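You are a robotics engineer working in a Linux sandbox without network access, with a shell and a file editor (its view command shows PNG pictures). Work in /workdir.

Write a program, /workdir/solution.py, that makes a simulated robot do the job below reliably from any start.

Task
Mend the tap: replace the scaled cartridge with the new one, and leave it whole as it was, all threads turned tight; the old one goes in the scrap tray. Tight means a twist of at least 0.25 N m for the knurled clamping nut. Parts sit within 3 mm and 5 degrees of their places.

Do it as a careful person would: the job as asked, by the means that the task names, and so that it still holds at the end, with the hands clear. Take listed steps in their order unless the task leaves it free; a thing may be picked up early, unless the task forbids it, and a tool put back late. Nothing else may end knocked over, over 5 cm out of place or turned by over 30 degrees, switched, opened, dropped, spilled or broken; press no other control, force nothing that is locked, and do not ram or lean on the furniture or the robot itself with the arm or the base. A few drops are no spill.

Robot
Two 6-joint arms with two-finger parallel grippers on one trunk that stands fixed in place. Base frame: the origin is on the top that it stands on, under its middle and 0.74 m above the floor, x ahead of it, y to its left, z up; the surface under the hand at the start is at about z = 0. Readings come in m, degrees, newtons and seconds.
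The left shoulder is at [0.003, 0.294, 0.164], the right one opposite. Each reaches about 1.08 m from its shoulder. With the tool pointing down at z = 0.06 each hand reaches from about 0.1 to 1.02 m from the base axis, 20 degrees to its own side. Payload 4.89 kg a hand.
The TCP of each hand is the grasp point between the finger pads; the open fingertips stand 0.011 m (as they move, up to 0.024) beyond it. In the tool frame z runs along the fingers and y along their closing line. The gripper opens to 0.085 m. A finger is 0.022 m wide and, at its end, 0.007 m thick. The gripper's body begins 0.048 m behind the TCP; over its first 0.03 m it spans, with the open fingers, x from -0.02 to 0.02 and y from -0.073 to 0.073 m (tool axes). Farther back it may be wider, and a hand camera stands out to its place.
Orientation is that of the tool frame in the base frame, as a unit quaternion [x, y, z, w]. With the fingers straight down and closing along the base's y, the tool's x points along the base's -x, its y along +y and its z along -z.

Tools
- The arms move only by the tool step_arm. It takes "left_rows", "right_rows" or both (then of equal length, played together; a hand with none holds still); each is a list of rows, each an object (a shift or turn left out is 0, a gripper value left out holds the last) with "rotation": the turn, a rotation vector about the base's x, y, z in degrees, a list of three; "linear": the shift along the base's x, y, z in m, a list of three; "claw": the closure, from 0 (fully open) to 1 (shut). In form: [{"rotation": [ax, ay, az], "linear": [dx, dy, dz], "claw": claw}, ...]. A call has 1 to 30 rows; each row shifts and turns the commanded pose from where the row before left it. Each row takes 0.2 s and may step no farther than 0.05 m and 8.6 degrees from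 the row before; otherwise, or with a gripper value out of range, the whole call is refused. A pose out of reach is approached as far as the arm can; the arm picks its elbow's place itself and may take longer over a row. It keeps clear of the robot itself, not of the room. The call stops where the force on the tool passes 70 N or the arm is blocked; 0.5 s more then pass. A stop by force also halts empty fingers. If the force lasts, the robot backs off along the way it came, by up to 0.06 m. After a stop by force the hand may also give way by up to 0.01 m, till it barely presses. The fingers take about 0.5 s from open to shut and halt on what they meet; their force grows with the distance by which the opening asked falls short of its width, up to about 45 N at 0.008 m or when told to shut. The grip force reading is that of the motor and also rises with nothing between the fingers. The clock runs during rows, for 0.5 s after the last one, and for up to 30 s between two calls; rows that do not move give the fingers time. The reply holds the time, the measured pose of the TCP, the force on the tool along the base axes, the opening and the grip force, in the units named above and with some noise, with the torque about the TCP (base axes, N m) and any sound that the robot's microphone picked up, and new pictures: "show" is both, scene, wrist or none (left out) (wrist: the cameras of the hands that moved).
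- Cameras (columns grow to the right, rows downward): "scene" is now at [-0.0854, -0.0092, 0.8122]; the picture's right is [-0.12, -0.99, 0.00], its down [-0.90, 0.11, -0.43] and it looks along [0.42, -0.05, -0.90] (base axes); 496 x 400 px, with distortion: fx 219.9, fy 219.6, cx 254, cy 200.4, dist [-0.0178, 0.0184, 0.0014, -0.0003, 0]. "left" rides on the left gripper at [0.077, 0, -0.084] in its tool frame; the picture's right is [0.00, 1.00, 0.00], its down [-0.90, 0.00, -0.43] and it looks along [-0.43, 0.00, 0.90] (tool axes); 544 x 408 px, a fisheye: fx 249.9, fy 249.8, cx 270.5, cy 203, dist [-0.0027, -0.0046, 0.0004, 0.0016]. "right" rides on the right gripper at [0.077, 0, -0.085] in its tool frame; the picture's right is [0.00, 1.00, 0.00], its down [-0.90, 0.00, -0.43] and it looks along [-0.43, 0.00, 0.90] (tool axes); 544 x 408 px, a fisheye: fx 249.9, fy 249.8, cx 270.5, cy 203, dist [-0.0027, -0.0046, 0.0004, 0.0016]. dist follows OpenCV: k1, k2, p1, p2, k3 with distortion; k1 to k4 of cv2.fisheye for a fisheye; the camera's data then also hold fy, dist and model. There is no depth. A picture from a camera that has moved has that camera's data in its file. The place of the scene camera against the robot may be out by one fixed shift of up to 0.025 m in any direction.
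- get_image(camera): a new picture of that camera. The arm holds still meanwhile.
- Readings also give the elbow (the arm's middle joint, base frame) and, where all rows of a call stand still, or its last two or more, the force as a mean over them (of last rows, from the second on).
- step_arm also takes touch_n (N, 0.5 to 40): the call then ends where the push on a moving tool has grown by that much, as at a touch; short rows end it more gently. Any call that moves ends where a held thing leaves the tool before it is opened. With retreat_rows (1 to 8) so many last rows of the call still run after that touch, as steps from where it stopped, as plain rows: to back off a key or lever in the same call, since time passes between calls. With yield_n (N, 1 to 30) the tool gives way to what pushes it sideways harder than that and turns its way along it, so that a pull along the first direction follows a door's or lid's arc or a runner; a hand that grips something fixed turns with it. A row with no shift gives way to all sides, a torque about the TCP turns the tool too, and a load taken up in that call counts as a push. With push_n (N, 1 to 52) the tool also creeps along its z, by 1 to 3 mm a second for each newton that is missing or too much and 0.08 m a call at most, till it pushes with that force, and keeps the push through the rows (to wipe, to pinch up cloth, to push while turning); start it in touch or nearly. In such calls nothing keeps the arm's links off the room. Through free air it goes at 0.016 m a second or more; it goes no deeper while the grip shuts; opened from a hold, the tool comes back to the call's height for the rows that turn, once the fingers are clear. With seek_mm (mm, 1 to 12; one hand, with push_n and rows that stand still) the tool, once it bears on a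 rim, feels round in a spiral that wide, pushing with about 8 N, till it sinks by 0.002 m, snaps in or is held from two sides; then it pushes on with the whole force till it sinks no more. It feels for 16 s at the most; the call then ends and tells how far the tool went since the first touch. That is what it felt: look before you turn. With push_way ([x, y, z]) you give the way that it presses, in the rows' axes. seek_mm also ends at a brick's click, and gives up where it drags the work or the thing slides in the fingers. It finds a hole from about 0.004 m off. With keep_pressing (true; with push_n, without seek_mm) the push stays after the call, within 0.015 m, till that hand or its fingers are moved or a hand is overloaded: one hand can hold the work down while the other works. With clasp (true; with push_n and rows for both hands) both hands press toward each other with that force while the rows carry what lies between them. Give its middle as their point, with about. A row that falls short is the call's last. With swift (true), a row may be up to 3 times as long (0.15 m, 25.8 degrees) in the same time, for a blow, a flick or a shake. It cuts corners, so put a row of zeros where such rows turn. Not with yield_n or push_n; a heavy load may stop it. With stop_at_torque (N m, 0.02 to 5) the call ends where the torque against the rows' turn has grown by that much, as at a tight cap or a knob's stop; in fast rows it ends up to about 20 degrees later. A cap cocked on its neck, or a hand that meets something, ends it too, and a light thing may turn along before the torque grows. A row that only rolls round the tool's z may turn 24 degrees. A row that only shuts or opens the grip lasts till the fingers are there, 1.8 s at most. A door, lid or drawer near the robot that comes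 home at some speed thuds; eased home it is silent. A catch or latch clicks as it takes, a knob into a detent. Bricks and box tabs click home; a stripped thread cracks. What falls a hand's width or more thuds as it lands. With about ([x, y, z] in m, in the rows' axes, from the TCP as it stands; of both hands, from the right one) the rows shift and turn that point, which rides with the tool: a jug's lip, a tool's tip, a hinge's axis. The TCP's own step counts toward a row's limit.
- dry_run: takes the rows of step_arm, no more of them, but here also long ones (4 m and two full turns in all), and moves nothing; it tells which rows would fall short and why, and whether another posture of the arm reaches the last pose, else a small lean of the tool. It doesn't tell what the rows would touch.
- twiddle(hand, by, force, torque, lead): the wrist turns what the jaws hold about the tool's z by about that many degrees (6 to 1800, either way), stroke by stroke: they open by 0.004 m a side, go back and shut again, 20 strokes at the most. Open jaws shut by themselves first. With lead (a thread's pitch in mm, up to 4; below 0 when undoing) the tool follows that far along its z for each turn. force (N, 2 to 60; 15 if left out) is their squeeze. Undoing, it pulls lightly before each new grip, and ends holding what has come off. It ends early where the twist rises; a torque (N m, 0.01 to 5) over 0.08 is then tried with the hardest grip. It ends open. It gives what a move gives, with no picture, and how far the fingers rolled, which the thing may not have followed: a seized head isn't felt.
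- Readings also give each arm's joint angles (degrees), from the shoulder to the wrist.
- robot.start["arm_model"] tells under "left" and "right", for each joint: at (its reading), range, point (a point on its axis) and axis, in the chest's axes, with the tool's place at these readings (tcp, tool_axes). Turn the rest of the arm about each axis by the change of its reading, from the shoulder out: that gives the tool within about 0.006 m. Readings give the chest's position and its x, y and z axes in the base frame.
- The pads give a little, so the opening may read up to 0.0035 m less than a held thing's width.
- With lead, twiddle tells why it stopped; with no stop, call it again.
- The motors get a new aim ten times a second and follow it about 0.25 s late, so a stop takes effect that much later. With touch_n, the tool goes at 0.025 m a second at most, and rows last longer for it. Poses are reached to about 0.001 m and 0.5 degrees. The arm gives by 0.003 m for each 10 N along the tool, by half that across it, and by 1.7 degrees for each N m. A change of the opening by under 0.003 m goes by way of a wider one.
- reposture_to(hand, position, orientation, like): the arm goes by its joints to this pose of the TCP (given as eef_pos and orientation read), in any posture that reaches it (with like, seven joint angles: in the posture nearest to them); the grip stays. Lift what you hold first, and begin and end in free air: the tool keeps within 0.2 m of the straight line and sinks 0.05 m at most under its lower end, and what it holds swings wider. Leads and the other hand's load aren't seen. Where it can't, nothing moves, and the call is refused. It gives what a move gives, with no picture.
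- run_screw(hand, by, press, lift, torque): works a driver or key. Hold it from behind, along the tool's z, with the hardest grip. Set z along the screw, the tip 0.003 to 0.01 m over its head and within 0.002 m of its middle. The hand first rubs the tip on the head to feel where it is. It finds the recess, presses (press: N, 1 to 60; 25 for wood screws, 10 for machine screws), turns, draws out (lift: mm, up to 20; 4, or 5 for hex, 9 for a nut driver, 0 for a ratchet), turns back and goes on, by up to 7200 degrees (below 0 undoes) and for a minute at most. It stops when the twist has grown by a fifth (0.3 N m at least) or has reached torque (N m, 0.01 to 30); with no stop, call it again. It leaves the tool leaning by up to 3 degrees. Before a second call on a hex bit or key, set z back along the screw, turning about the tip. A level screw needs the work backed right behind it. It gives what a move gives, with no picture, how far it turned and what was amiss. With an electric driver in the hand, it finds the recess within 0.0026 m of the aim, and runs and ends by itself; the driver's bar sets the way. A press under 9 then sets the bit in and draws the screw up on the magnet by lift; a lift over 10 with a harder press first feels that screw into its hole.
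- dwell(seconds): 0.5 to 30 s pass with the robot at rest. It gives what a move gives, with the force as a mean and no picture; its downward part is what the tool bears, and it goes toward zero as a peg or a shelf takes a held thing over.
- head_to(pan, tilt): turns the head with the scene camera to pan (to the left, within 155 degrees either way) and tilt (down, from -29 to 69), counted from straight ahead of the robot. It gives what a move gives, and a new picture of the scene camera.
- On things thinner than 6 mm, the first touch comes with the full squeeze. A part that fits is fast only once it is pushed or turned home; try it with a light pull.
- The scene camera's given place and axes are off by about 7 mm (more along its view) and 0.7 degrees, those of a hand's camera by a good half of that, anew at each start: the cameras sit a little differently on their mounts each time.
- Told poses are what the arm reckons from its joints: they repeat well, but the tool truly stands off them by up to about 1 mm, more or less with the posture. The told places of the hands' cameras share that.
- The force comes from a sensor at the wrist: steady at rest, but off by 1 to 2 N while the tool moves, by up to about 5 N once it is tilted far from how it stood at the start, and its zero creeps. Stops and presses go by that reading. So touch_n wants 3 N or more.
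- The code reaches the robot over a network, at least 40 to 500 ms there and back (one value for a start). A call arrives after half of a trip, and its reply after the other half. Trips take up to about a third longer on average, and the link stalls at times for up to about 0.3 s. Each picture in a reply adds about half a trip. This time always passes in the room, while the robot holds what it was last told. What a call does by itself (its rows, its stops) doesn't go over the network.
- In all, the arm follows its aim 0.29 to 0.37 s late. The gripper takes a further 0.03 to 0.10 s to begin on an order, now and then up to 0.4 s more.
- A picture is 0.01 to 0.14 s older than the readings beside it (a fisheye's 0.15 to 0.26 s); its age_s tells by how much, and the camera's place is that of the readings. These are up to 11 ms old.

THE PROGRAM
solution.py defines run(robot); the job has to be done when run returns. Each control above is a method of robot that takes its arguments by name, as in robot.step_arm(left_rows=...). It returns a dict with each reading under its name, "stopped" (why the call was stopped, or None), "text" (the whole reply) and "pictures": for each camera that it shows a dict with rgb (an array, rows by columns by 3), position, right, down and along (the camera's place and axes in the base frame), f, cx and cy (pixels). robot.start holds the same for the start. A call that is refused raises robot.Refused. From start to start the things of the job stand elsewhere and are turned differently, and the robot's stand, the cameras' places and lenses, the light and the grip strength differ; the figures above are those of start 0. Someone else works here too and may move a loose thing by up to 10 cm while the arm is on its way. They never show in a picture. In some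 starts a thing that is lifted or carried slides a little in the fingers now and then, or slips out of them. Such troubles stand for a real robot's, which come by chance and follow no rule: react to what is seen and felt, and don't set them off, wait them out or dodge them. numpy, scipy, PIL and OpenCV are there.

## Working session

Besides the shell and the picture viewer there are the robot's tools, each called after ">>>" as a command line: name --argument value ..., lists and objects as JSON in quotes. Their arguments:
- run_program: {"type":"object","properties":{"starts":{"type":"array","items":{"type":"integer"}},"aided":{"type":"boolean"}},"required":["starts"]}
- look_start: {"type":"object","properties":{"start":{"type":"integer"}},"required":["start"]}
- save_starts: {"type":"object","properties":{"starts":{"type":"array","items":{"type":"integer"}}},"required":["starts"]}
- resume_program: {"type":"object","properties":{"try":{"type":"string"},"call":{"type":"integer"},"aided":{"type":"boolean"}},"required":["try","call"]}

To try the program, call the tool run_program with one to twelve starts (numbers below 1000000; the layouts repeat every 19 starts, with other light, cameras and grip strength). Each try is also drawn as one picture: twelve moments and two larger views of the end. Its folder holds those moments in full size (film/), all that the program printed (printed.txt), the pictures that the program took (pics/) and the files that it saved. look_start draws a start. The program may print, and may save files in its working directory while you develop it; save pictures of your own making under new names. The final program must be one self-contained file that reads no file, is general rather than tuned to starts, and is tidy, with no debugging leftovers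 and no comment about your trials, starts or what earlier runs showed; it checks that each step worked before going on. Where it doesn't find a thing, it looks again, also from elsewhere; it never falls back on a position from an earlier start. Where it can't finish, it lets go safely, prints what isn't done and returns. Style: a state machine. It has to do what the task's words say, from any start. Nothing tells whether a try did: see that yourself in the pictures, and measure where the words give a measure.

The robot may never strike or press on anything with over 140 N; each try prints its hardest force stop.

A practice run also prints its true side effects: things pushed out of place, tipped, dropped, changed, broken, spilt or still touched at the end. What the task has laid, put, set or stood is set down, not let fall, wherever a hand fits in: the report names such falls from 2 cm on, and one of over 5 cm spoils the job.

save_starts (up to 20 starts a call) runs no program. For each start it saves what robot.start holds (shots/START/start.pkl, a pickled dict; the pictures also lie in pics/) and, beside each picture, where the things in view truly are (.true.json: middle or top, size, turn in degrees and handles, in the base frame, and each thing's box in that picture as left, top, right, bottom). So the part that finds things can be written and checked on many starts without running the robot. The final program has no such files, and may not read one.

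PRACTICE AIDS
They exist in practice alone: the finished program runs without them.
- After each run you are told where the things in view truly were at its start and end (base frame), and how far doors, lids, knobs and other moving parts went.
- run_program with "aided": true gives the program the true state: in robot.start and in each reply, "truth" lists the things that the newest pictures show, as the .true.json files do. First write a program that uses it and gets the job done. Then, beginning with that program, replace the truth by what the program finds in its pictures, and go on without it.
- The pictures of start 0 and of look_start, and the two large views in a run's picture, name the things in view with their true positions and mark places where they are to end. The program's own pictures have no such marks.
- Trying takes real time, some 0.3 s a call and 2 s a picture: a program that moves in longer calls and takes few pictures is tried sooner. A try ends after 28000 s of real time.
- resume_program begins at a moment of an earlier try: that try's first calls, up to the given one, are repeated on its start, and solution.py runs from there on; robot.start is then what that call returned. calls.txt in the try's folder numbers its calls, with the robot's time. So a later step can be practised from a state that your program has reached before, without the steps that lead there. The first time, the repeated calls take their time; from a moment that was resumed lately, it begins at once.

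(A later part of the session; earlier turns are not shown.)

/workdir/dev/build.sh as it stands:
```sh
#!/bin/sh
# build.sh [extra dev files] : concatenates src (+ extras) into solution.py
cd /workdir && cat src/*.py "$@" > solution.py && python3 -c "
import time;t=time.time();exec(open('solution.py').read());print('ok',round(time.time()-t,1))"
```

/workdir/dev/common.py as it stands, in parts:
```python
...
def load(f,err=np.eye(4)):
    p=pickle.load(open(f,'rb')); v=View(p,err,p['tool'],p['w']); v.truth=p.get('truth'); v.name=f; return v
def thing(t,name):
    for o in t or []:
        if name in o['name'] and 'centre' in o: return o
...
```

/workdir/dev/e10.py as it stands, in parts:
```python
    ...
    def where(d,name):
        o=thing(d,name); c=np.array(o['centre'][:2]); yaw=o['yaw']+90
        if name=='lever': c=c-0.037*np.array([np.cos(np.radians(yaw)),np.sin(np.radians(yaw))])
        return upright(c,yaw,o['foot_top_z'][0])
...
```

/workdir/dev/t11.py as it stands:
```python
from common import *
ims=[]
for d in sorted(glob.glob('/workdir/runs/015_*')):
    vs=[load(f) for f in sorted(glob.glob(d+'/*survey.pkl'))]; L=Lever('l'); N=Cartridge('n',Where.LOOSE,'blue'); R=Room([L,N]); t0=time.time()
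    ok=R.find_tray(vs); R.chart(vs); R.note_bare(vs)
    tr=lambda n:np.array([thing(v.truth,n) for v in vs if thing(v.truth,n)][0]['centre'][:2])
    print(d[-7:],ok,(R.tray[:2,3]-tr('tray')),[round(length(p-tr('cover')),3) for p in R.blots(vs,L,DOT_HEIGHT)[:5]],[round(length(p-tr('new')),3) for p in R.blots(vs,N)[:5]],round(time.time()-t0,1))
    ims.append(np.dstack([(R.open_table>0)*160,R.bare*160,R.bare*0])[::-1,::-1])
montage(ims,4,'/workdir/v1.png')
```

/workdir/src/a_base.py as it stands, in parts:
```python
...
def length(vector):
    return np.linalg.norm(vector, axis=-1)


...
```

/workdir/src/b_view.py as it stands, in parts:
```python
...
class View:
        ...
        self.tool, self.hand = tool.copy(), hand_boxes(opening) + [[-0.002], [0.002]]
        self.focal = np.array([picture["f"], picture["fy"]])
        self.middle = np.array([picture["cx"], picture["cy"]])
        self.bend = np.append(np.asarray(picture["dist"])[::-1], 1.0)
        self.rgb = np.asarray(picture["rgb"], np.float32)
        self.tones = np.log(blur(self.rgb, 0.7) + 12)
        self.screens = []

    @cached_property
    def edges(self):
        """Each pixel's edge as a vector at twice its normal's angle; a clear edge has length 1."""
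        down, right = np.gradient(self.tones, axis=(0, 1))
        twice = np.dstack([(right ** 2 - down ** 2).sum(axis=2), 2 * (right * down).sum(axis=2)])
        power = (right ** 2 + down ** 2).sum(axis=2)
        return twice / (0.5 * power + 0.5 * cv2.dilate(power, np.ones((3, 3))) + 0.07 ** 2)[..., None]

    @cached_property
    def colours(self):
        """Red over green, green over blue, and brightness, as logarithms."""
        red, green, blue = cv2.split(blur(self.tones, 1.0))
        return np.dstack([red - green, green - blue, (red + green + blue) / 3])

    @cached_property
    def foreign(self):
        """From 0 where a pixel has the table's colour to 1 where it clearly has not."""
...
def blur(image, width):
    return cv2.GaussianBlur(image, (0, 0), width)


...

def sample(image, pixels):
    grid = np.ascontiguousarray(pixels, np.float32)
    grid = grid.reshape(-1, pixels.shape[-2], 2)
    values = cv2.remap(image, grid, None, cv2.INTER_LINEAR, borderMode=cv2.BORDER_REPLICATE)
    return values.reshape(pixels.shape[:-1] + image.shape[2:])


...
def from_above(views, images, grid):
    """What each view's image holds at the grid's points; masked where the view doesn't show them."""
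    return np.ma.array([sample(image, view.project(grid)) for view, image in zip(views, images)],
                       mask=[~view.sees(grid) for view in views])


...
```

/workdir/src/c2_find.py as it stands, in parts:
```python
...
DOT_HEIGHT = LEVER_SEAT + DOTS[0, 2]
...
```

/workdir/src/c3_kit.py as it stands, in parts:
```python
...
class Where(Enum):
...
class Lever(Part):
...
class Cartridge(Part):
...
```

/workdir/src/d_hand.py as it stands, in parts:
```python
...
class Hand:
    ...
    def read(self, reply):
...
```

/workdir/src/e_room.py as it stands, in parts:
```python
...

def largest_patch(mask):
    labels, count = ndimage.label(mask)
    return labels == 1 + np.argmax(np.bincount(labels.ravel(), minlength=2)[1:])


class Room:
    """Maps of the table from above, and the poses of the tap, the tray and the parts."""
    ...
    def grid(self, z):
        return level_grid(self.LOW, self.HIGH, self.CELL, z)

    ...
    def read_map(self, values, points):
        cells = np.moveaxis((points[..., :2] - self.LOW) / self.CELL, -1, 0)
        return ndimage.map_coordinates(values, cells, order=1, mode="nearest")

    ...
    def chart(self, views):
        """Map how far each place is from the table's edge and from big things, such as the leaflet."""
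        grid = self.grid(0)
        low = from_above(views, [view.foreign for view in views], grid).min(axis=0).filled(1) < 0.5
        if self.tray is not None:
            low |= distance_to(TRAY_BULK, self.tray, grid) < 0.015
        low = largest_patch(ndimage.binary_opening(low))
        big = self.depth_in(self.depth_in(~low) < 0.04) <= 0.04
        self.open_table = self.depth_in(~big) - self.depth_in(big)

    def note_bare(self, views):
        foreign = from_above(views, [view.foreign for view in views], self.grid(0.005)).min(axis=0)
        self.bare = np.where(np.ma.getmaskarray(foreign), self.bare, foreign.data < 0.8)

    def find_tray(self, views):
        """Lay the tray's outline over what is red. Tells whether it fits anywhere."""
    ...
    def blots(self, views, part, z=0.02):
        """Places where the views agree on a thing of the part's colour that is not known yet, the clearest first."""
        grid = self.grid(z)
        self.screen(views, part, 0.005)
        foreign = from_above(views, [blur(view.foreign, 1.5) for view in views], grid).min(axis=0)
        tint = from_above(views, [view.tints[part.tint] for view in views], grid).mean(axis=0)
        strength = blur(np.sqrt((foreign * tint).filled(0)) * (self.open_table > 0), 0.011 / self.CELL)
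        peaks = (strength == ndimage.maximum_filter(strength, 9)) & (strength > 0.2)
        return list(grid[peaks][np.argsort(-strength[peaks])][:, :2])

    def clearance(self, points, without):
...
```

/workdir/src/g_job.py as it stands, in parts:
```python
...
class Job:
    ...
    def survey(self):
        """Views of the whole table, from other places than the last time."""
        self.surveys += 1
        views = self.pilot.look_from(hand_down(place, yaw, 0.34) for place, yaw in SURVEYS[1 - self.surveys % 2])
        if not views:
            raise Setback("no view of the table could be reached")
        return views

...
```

View /workdir/v1.png

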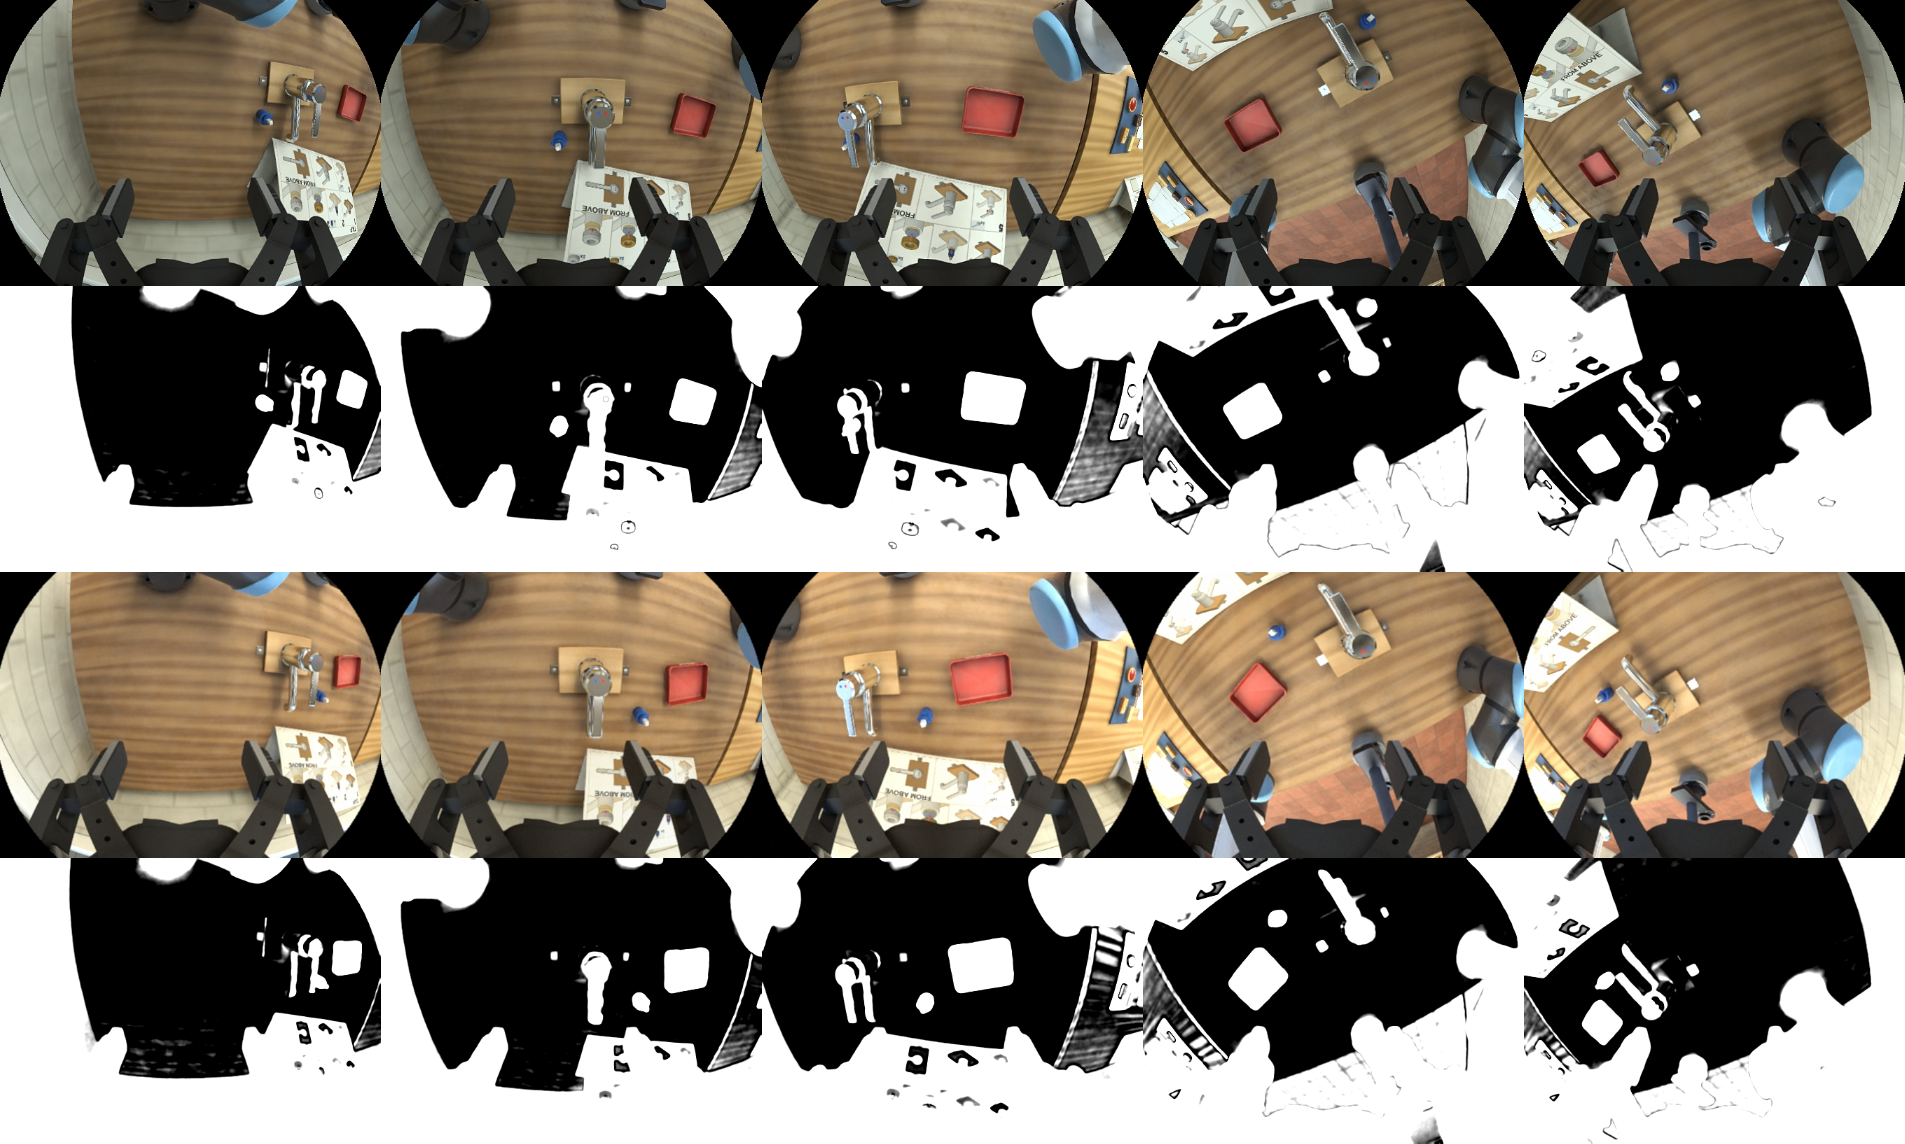

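```bash
cd /workdir && python3 - <<'E'
import re
p='src/e_room.py'; s=open(p).read()
s=s.replace('''def largest_patch(mask):
    labels, count = ndimage.label(mask)
    return labels == 1 + np.argmax(np.bincount(labels.ravel(), minlength=2)[1:])


''','')
s=s.replace('''        low = from_above(views, [view.foreign for view in views], grid).min(axis=0).filled(1) < 0.5
''','''        low = from_above(views, [view.table for view in views], grid).max(axis=0).filled(0) > 0.5
''')
s=s.replace('''        foreign = from_above(views, [view.foreign for view in views], self.grid(0.005)).min(axis=0)
        self.bare = np.where(np.ma.getmaskarray(foreign), self.bare, foreign.data < 0.8)
''','''        table = from_above(views, [view.table for view in views], self.grid(0.005)).max(axis=0)
        self.bare = np.where(np.ma.getmaskarray(table), self.bare, table.data > 0.5)
''')
s=s.replace('''        tint = from_above(views, [view.tints[part.tint] for view in views], grid).mean(axis=0)
        strength = blur(np.sqrt((foreign * tint).filled(0)) * (self.open_table > 0), 0.011 / self.CELL)
''','''        tints = from_above(views, [view.tints[part.tint] for view in views], grid)
        for tint, eye in zip(tints, (view.pose[:3, 3] for view in views)):
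            behind = eye + (grid - eye) * eye[2] / (eye[2] - z)
            tint.mask |= self.read_map(self.open_table, behind) < 0.005
        tint = tints.sum(axis=0) / np.maximum(tints.count(axis=0), len(views) / 2)
        strength = blur(np.sqrt((foreign * tint).filled(0)) * (self.open_table > 0), 0.011 / self.CELL)
''')
open(p,'w').write(s)
p='src/b_view.py'; s=open(p).read()
s=s.replace('''    @cached_property
    def tints(self):''','''    @cached_property
    def table(self):
        """1 where a pixel shows the table, else 0."""
        return np.float32(largest_patch(ndimage.binary_opening(self.foreign < 0.6, iterations=3)))

    @cached_property
    def tints(self):''')
s=s.replace('''def sample(image, pixels):''','''def largest_patch(mask):
    labels = ndimage.label(mask)[0]
    return labels == 1 + np.argmax(np.bincount(labels.ravel(), minlength=2)[1:])


def sample(image, pixels):''')
open(p,'w').write(s)
E
cd dev && python3 t11.py
```

```text
_start1 True [ 0.    -0.002] [np.float64(0.65), np.float64(0.005), np.float64(0.653), np.float64(0.389), np.float64(0.497)] [np.float64(0.006)] 1.1
start10 True [-0.004 -0.009] [np.float64(0.652), np.float64(0.615), np.float64(0.65), np.float64(0.381), np.float64(0.007)] [np.float64(0.003)] 1.1
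start12 True [ 0.001 -0.007] [np.float64(0.0), np.float64(0.601), np.float64(0.346), np.float64(0.59), np.float64(0.517)] [np.float64(0.005)] 1.2
start13 True [ 0.005 -0.003] [np.float64(0.63), np.float64(0.308), np.float64(0.005), np.float64(0.385), np.float64(0.06)] [np.float64(0.002)] 1.1
start16 True [ 0.011 -0.013] [np.float64(0.604), np.float64(0.318), np.float64(0.346), np.float64(0.01), np.float64(0.372)] [np.float64(0.009)] 1.1
start17 True [0.001 0.002] [np.float64(0.005), np.float64(0.287), np.float64(0.251), np.float64(0.169), np.float64(0.559)] [np.float64(0.008)] 1.1
_start2 True [0. 0.] [np.float64(0.005), np.float64(0.601), np.float64(0.345), np.float64(0.333), np.float64(0.365)] [np.float64(0.003)] 1.1
_start3 True [ 0.    -0.007] [np.float64(0.007), np.float64(0.389), np.float64(0.065), np.float64(0.329), np.float64(0.313)] [np.float64(0.003)] 1.1
_start5 True [-0.001 -0.007] [np.float64(0.655), np.float64(0.005), np.float64(0.374), np.float64(0.07), np.float64(0.177)] [np.float64(0.003)] 1.1
_start7 True [-0.001 -0.007] [np.float64(0.62), np.float64(0.0), np.float64(0.652), np.float64(0.055), np.float64(0.389)] [np.float64(0.002)] 1.1
_start8 True [ 0.002 -0.005] [np.float64(0.62), np.float64(0.653), np.float64(0.005), np.float64(0.351), np.float64(0.389)] [np.float64(0.003)] 1.1
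_start9 True [ 0.001 -0.013] [np.float64(0.615), np.float64(0.653), np.float64(0.383), np.float64(0.005), np.float64(0.579)] [np.float64(0.001)] 1.1
```

View /workdir/v1.png

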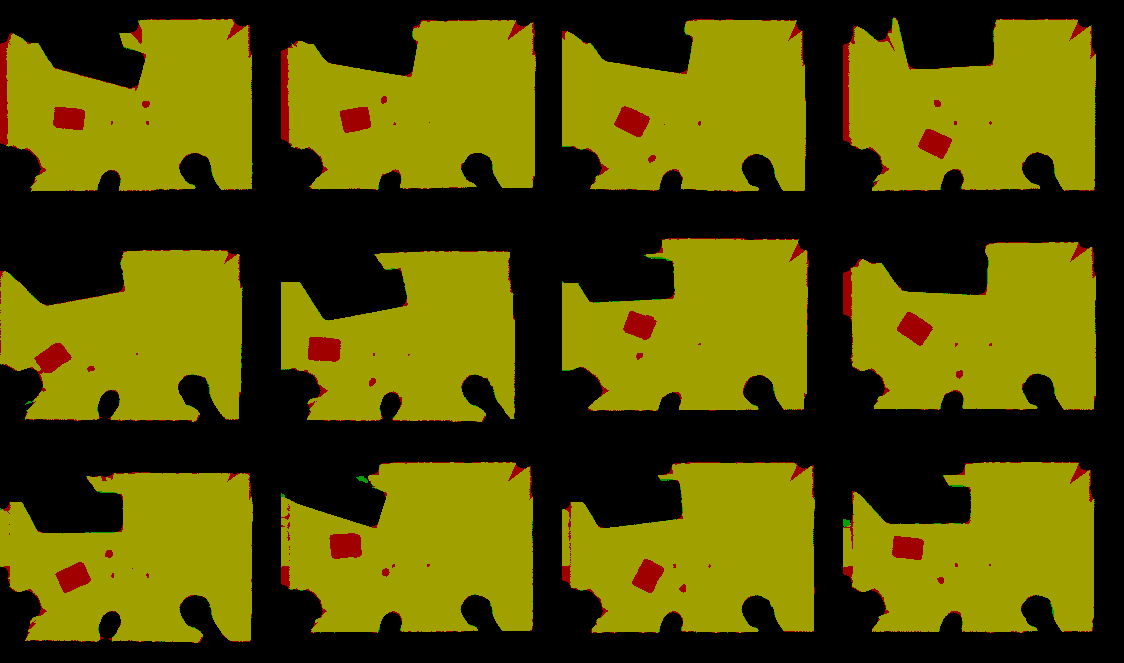

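```bash
cd /workdir && python3 - <<'E'
p='src/e_room.py'; s=open(p).read()
s=s.replace('''        tints = from_above(views, [view.tints[part.tint] for view in views], grid)
        for tint, eye in zip(tints, (view.pose[:3, 3] for view in views)):
            behind = eye + (grid - eye) * eye[2] / (eye[2] - z)
            tint.mask |= self.read_map(self.open_table, behind) < 0.005
        tint = tints.sum(axis=0) / np.maximum(tints.count(axis=0), len(views) / 2)
''','''        behind = np.array([eye + (grid - eye) * eye[2] / (eye[2] - z) for eye in (view.pose[:3, 3] for view in views)])
        tints = from_above(views, [view.tints[part.tint] for view in views], grid)
        tints[self.read_map(self.open_table, behind) < 0.005] = np.ma.masked
        tint = tints.sum(axis=0) / (0.5 * tints.count(axis=0) + 0.5 * len(views))
''')
open(p,'w').write(s)
E
cat > dev/t11.py <<'E'
from common import *
ims=[]
for d in sorted(glob.glob('/workdir/runs/015_*')):
    vs=[load(f) for f in sorted(glob.glob(d+'/*survey.pkl'))]; L=Lever('l'); N=Cartridge('n',Where.LOOSE,'blue'); R=Room([L,N]); t0=time.time()
    ok=R.find_tray(vs); R.chart(vs); R.note_bare(vs)
    tr=lambda n:np.array([thing(v.truth,n) for v in vs if thing(v.truth,n)][0]['centre'][:2])
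    print(d[-7:],ok,(R.tray[:2,3]-tr('tray')),' '.join(f"{length(p-tr('cover')):.3f}{p}" for p in R.blots(vs,L,DOT_HEIGHT)[:5]),[float(round(length(p-tr('new')),3)) for p in R.blots(vs,N)[:5]],round(time.time()-t0,1))
E
cd dev && python3 t11.py
```

```text
_start1 True [ 0.    -0.002] 0.005[ 0.29 -0.1 ] 0.650[0.28 0.55] 0.653[0.345 0.55 ] 0.394[0.18 0.28] 0.497[0.495 0.35 ] [0.006] 1.2
start10 True [-0.004 -0.009] 0.652[0.34 0.55] 0.615[0.305 0.515] 0.650[0.275 0.55 ] 0.381[0.175 0.265] 0.007[ 0.29  -0.105] [0.003] 1.1
start12 True [ 0.001 -0.007] 0.005[ 0.29 -0.05] 0.601[0.31 0.55] 0.346[0.18 0.28] 0.590[0.395 0.53 ] 0.517[0.51  0.415] [0.005] 1.1
start13 True [ 0.005 -0.003] 0.630[0.29 0.53] 0.005[ 0.29 -0.1 ] 0.308[0.535 0.08 ] 0.389[0.18  0.275] 0.060[ 0.345 -0.1  ] [0.002] 1.1
start16 True [ 0.011 -0.013] 0.604[0.305 0.55 ] 0.318[0.19  0.265] 0.010[ 0.245 -0.05 ] 0.346[0.48  0.195] 0.372[0.195 0.32 ] [0.009] 1.2
start17 True [0.001 0.002] 0.005[0.235 0.005] 0.284[0.165 0.275] 0.309[0.185 0.305] 0.251[0.42 0.17] 0.169[ 0.07  -0.035] [0.008] 1.1
_start2 True [0. 0.] 0.005[ 0.29 -0.05] 0.601[0.31 0.55] 0.345[0.17  0.275] 0.337[0.48  0.225] 0.365[ 0.13 -0.38] [0.003] 1.1
_start3 True [ 0.    -0.007] 0.007[ 0.29  -0.105] 0.389[0.18  0.275] 0.065[ 0.35 -0.1 ] 0.313[ 0.135 -0.375] 0.329[0.53 0.12] [0.003] 1.2
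_start5 True [-0.001 -0.007] 0.655[0.315 0.55 ] 0.005[ 0.24 -0.1 ] 0.070[ 0.305 -0.1  ] 0.374[0.18 0.27] 0.177[ 0.07  -0.035] [0.003] 1.1
_start7 True [-0.001 -0.007] 0.000[ 0.285 -0.1  ] 0.620[0.295 0.52 ] 0.652[0.34 0.55] 0.055[ 0.34 -0.1 ] 0.389[0.18  0.275] [0.002] 1.2
_start8 True [ 0.002 -0.005] 0.005[ 0.285 -0.105] 0.620[0.305 0.52 ] 0.653[0.345 0.55 ] 0.060[ 0.345 -0.1  ] 0.391[0.175 0.275] [0.003] 1.2
_start9 True [ 0.001 -0.013] 0.615[0.295 0.515] 0.653[0.35 0.55] 0.383[0.185 0.27 ] 0.005[ 0.29 -0.1 ] 0.583[0.38  0.475] [0.001] 1.4
```

```bash
cd /workdir && python3 - <<'E'
p='src/e_room.py'; s=open(p).read()
s=s.replace('''        return list(grid[peaks][np.argsort(-strength[peaks])][:, :2])
''','''        clearness = strength - 2 * blur(foreign.filled(1), 0.04 / self.CELL)
        return list(grid[peaks][np.argsort(-clearness[peaks])][:, :2])
''')
open(p,'w').write(s)
E
cd dev && python3 t11.py; cat t8.py; ls ../runs/015_start1
```

```text
_start1 True [ 0.    -0.002] 0.005[ 0.29 -0.1 ] 0.507[0.395 0.395] 0.594[0.39  0.485] 0.488[0.235 0.385] 0.497[0.495 0.35 ] [0.006] 1.1
start10 True [-0.004 -0.009] 0.007[ 0.29  -0.105] 0.060[ 0.345 -0.1  ] 0.475[0.275 0.375] 0.492[0.495 0.345] 0.569[0.45  0.445] [0.003] 1.3
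start12 True [ 0.001 -0.007] 0.005[ 0.29 -0.05] 0.601[0.31 0.55] 0.471[0.25 0.42] 0.550[0.305 0.5  ] 0.553[0.34 0.5 ] [0.005] 1.2
start13 True [ 0.005 -0.003] 0.005[ 0.29 -0.1 ] 0.060[ 0.345 -0.1  ] 0.573[0.34 0.47] 0.490[0.5  0.34] 0.570[0.3  0.47] [0.002] 1.2
start16 True [ 0.011 -0.013] 0.010[ 0.245 -0.05 ] 0.070[ 0.305 -0.05 ] 0.463[0.285 0.41 ] 0.604[0.305 0.55 ] 0.575[0.365 0.51 ] [0.009] 1.1
start17 True [0.001 0.002] 0.005[0.235 0.005] 0.553[0.295 0.55 ] 0.559[0.36  0.545] 0.455[0.23  0.455] 0.512[0.45  0.465] [0.008] 1.1
_start2 True [0. 0.] 0.005[ 0.29 -0.05] 0.601[0.31 0.55] 0.471[0.25 0.42] 0.504[0.35 0.45] 0.585[0.395 0.525] [0.003] 1.1
_start3 True [ 0.    -0.007] 0.007[ 0.29  -0.105] 0.065[ 0.35 -0.1 ] 0.481[0.49  0.335] 0.389[0.18  0.275] 0.313[ 0.135 -0.375] [0.003] 1.1
_start5 True [-0.001 -0.007] 0.005[ 0.24 -0.1 ] 0.070[ 0.305 -0.1  ] 0.655[0.315 0.55 ] 0.374[0.18 0.27] 0.177[ 0.07  -0.035] [0.003] 1.1
_start7 True [-0.001 -0.007] 0.000[ 0.285 -0.1  ] 0.055[ 0.34 -0.1 ] 0.585[0.39  0.475] 0.539[0.405 0.425] 0.482[0.24 0.38] [0.002] 1.2
_start8 True [ 0.002 -0.005] 0.005[ 0.285 -0.105] 0.060[ 0.345 -0.1  ] 0.502[0.395 0.39 ] 0.589[0.39 0.48] 0.483[0.235 0.38 ] [0.003] 1.1
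_start9 True [ 0.001 -0.013] 0.005[ 0.29 -0.1 ] 0.065[ 0.35 -0.1 ] 0.497[0.395 0.385] 0.562[0.335 0.46 ] 0.482[0.24 0.38] [0.001] 1.1
from common import *
cal=pickle.load(open('cal.pkl','rb'))
S={'lever':LEVER_SHAPE,'cover':COVER_SHAPE,'nut':NUT_SHAPE,'new':CARTRIDGE_SHAPE,'scaled':CARTRIDGE_SHAPE}
ROUND=[turn(Z*a)@turn(Y*t) for t in (0,20,40,65,90,115,140,160,180) for a in np.linspace(0,360,1+int(21*np.sin(np.radians(t))),endpoint=False)]
LEV=[turn(Z*a)@turn(Y*p)@turn(X*r) for a in range(0,360,10) for r in (0,30,-30,90,-90,150,-150,180) for p in (-14,0,14)]
def rested(shape,R,place,z):
    m=carry_points(R,shape.middle); return shift(place[0]-m[0],place[1]-m[1],z-carry_points(R,shape.points)[:,2].min())@R
rng=np.random.default_rng(0); out={}
ds=sorted(glob.glob('/workdir/runs/015_*'))[int(sys.argv[1])::2]
for d in ds:
    T=np.array(thing(load(one(d,'cal')).truth,'cover')['centre'][:2])
    for n in S:
        fs=sorted(glob.glob(f'{d}/*fell_{n}.pkl'))
        if len(fs)<3: continue
        vs=[load(f,cal[d]) for f in fs]; o=[thing(v.truth,n) for v in vs if thing(v.truth,n)][0]; c=np.array(o['centre']); t0=time.time()
        Rs=LEV if n=='lever' else ROUND
        if c[2]>0.08: seeds=[rested(S[n],R,T,0.09) for R in Rs]; sh=disc(0.021,np.arange(-0.03,0.04,0.006))
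        else:
            p=c[:2]+rng.normal(0,0.008,2); seeds=[rested(S[n],R,p,0) for R in Rs]; sh=disc(0.027,(0,0.018) if length(p-T)<0.12 else (0,))
        best=search(vs,S[n],seeds,sh,10); t1=time.time()
        r=[refine(vs,S[n],P,ANY_WAY) for P in best]; l=[likeness(vs,S[n],P) for P in r]; k=np.argsort(l)[::-1]; P=r[k[0]]
        alt=[i for i in k if length(r[i][:3,2]-P[:3,2])>0.4 or length(r[i][:3,3]-P[:3,3])>0.01]
        print(f"{d[-7:]} {n:6} true {o['tilt']:3} got {lean(P):5.1f} err {((carry_points(P,S[n].middle)-c)*1000).round(0)} rank {k[0]} like {l[k[0]]:.2f} alt {l[alt[0]] if alt else 0:.2f}/{lean(r[alt[0]]) if alt else 0:.0f} t {t1-t0:.0f}+{time.time()-t1:.0f}")
01_survey.pkl
02_survey.pkl
03_survey.pkl
04_survey.pkl
05_survey.pkl
06_cal.pkl
07_cal.pkl
08_cal.pkl
09_cal.pkl
10_cal.pkl
11_cal.pkl
12_cal.pkl
13_after_lever.pkl
14_fell_lever.pkl
15_fell_lever.pkl
16_fell_lever.pkl
17_tap_cover.pkl
18_tap_cover.pkl
19_tap_cover.pkl
20_after_cover.pkl
21_fell_cover.pkl
22_fell_cover.pkl
23_fell_cover.pkl
24_tap_nut.pkl
25_tap_nut.pkl
26_tap_nut.pkl
27_after_nut.pkl
28_fell_nut.pkl
29_fell_nut.pkl
30_fell_nut.pkl
31_tap_scaled.pkl
32_tap_scaled.pkl
33_tap_scaled.pkl
34_after_scaled.pkl
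35_fell_scaled.pkl
36_fell_scaled.pkl
37_fell_scaled.pkl
38_tap_none.pkl
39_tap_none.pkl
40_tap_none.pkl
41_after_new.pkl
42_fell_new.pkl
43_fell_new.pkl
44_fell_new.pkl
45_end.pkl
46_end.pkl
47_end.pkl
48_end.pkl
49_end.pkl
calls.txt
film
film.png
log.txt
pics
printed.txt
solution.py
```

```bash
cd /workdir && dev/build.sh dev/trace.py
```

```text
ok 1.5
```

>>> run_program --starts '[1,2]' --aided true

```text
start 1: the program ran to its end; ended at 590 s after 427 calls; force stops 0; side effects: none; picture: runs/017_start1/film.png
truly, at the start (base frame, m): new cartridge middle [0.38, -0.181, 0.035], turned -72.0 degrees; chrome tap cover middle [0.285, -0.1, 0.094], turned -90.0 degrees; spare tap lever middle [0.322, -0.1, 0.13], turned -90.0 degrees; scrap tray top [0.31, 0.197, 0.004], turned -97.0 degrees; tap leaflet middle [0.597, 0.043, 0.133], turned -106.0 degrees; scrap tray middle [0.31, 0.197, 0.014], turned -97.0 degrees
truly, at the end (base frame, m): new cartridge middle [0.285, -0.1, 0.093], turned 90.0 degrees; chrome tap cover middle [0.285, -0.1, 0.094], turned 71.0 degrees; spare tap lever middle [0.322, -0.1, 0.13], turned -90.0 degrees; scaled cartridge middle [0.311, 0.195, 0.039], turned -30.0 degrees; scrap tray top [0.31, 0.197, 0.004], turned -97.0 degrees; scrap tray middle [0.31, 0.197, 0.014], turned -97.0 degrees
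The new cartridge is in its place.
The clamping nut is in its place.
The cover is in its place.
The lever is in its place.
The tap is mended.

start 2: the program ran to its end; ended at 1075 s after 831 calls; force stops 0; side effects: none; picture: runs/017_start2/film.png
truly, at the start (base frame, m): new cartridge middle [0.228, 0.158, 0.035], turned 179.0 degrees; chrome tap cover middle [0.285, -0.05, 0.094], turned -90.0 degrees; spare tap lever middle [0.322, -0.05, 0.13], turned -90.0 degrees; scrap tray top [0.375, 0.155, 0.004], turned -111.0 degrees; tap leaflet middle [0.588, 0.197, 0.133], turned -87.0 degrees; scrap tray middle [0.375, 0.155, 0.014], turned -111.0 degrees
truly, at the end (base frame, m): new cartridge middle [0.285, -0.05, 0.093], turned -92.0 degrees; chrome tap cover middle [0.285, -0.05, 0.094], turned 141.0 degrees; spare tap lever middle [0.159, -0.02, 0.02], turned -29.0 degrees; scaled cartridge middle [0.376, 0.153, 0.039], turned -44.0 degrees; scrap tray top [0.375, 0.155, 0.004], turned -111.0 degrees; scrap tray middle [0.375, 0.155, 0.014], turned -111.0 degrees
The new cartridge is in its place.
The clamping nut is in its place.
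Setback with the cover (pick): it is no longer where it was seen
Setback with the cover (fit): it does not go home
Setback with the cover (fit): it does not go home
Setback with the cover (fit): it does not go home
Setback with the cover (fit): it does not go home
Setback with the cover (fit): it does not go home
Setback with the cover (fit): it does not go home
Setback with the cover (fit): it does not go home
Setback with the cover (fit): it does not go home
Setback with the cover (fit): it does not go home
Not done: the cover is not in its place; the lever is not in its place.
```

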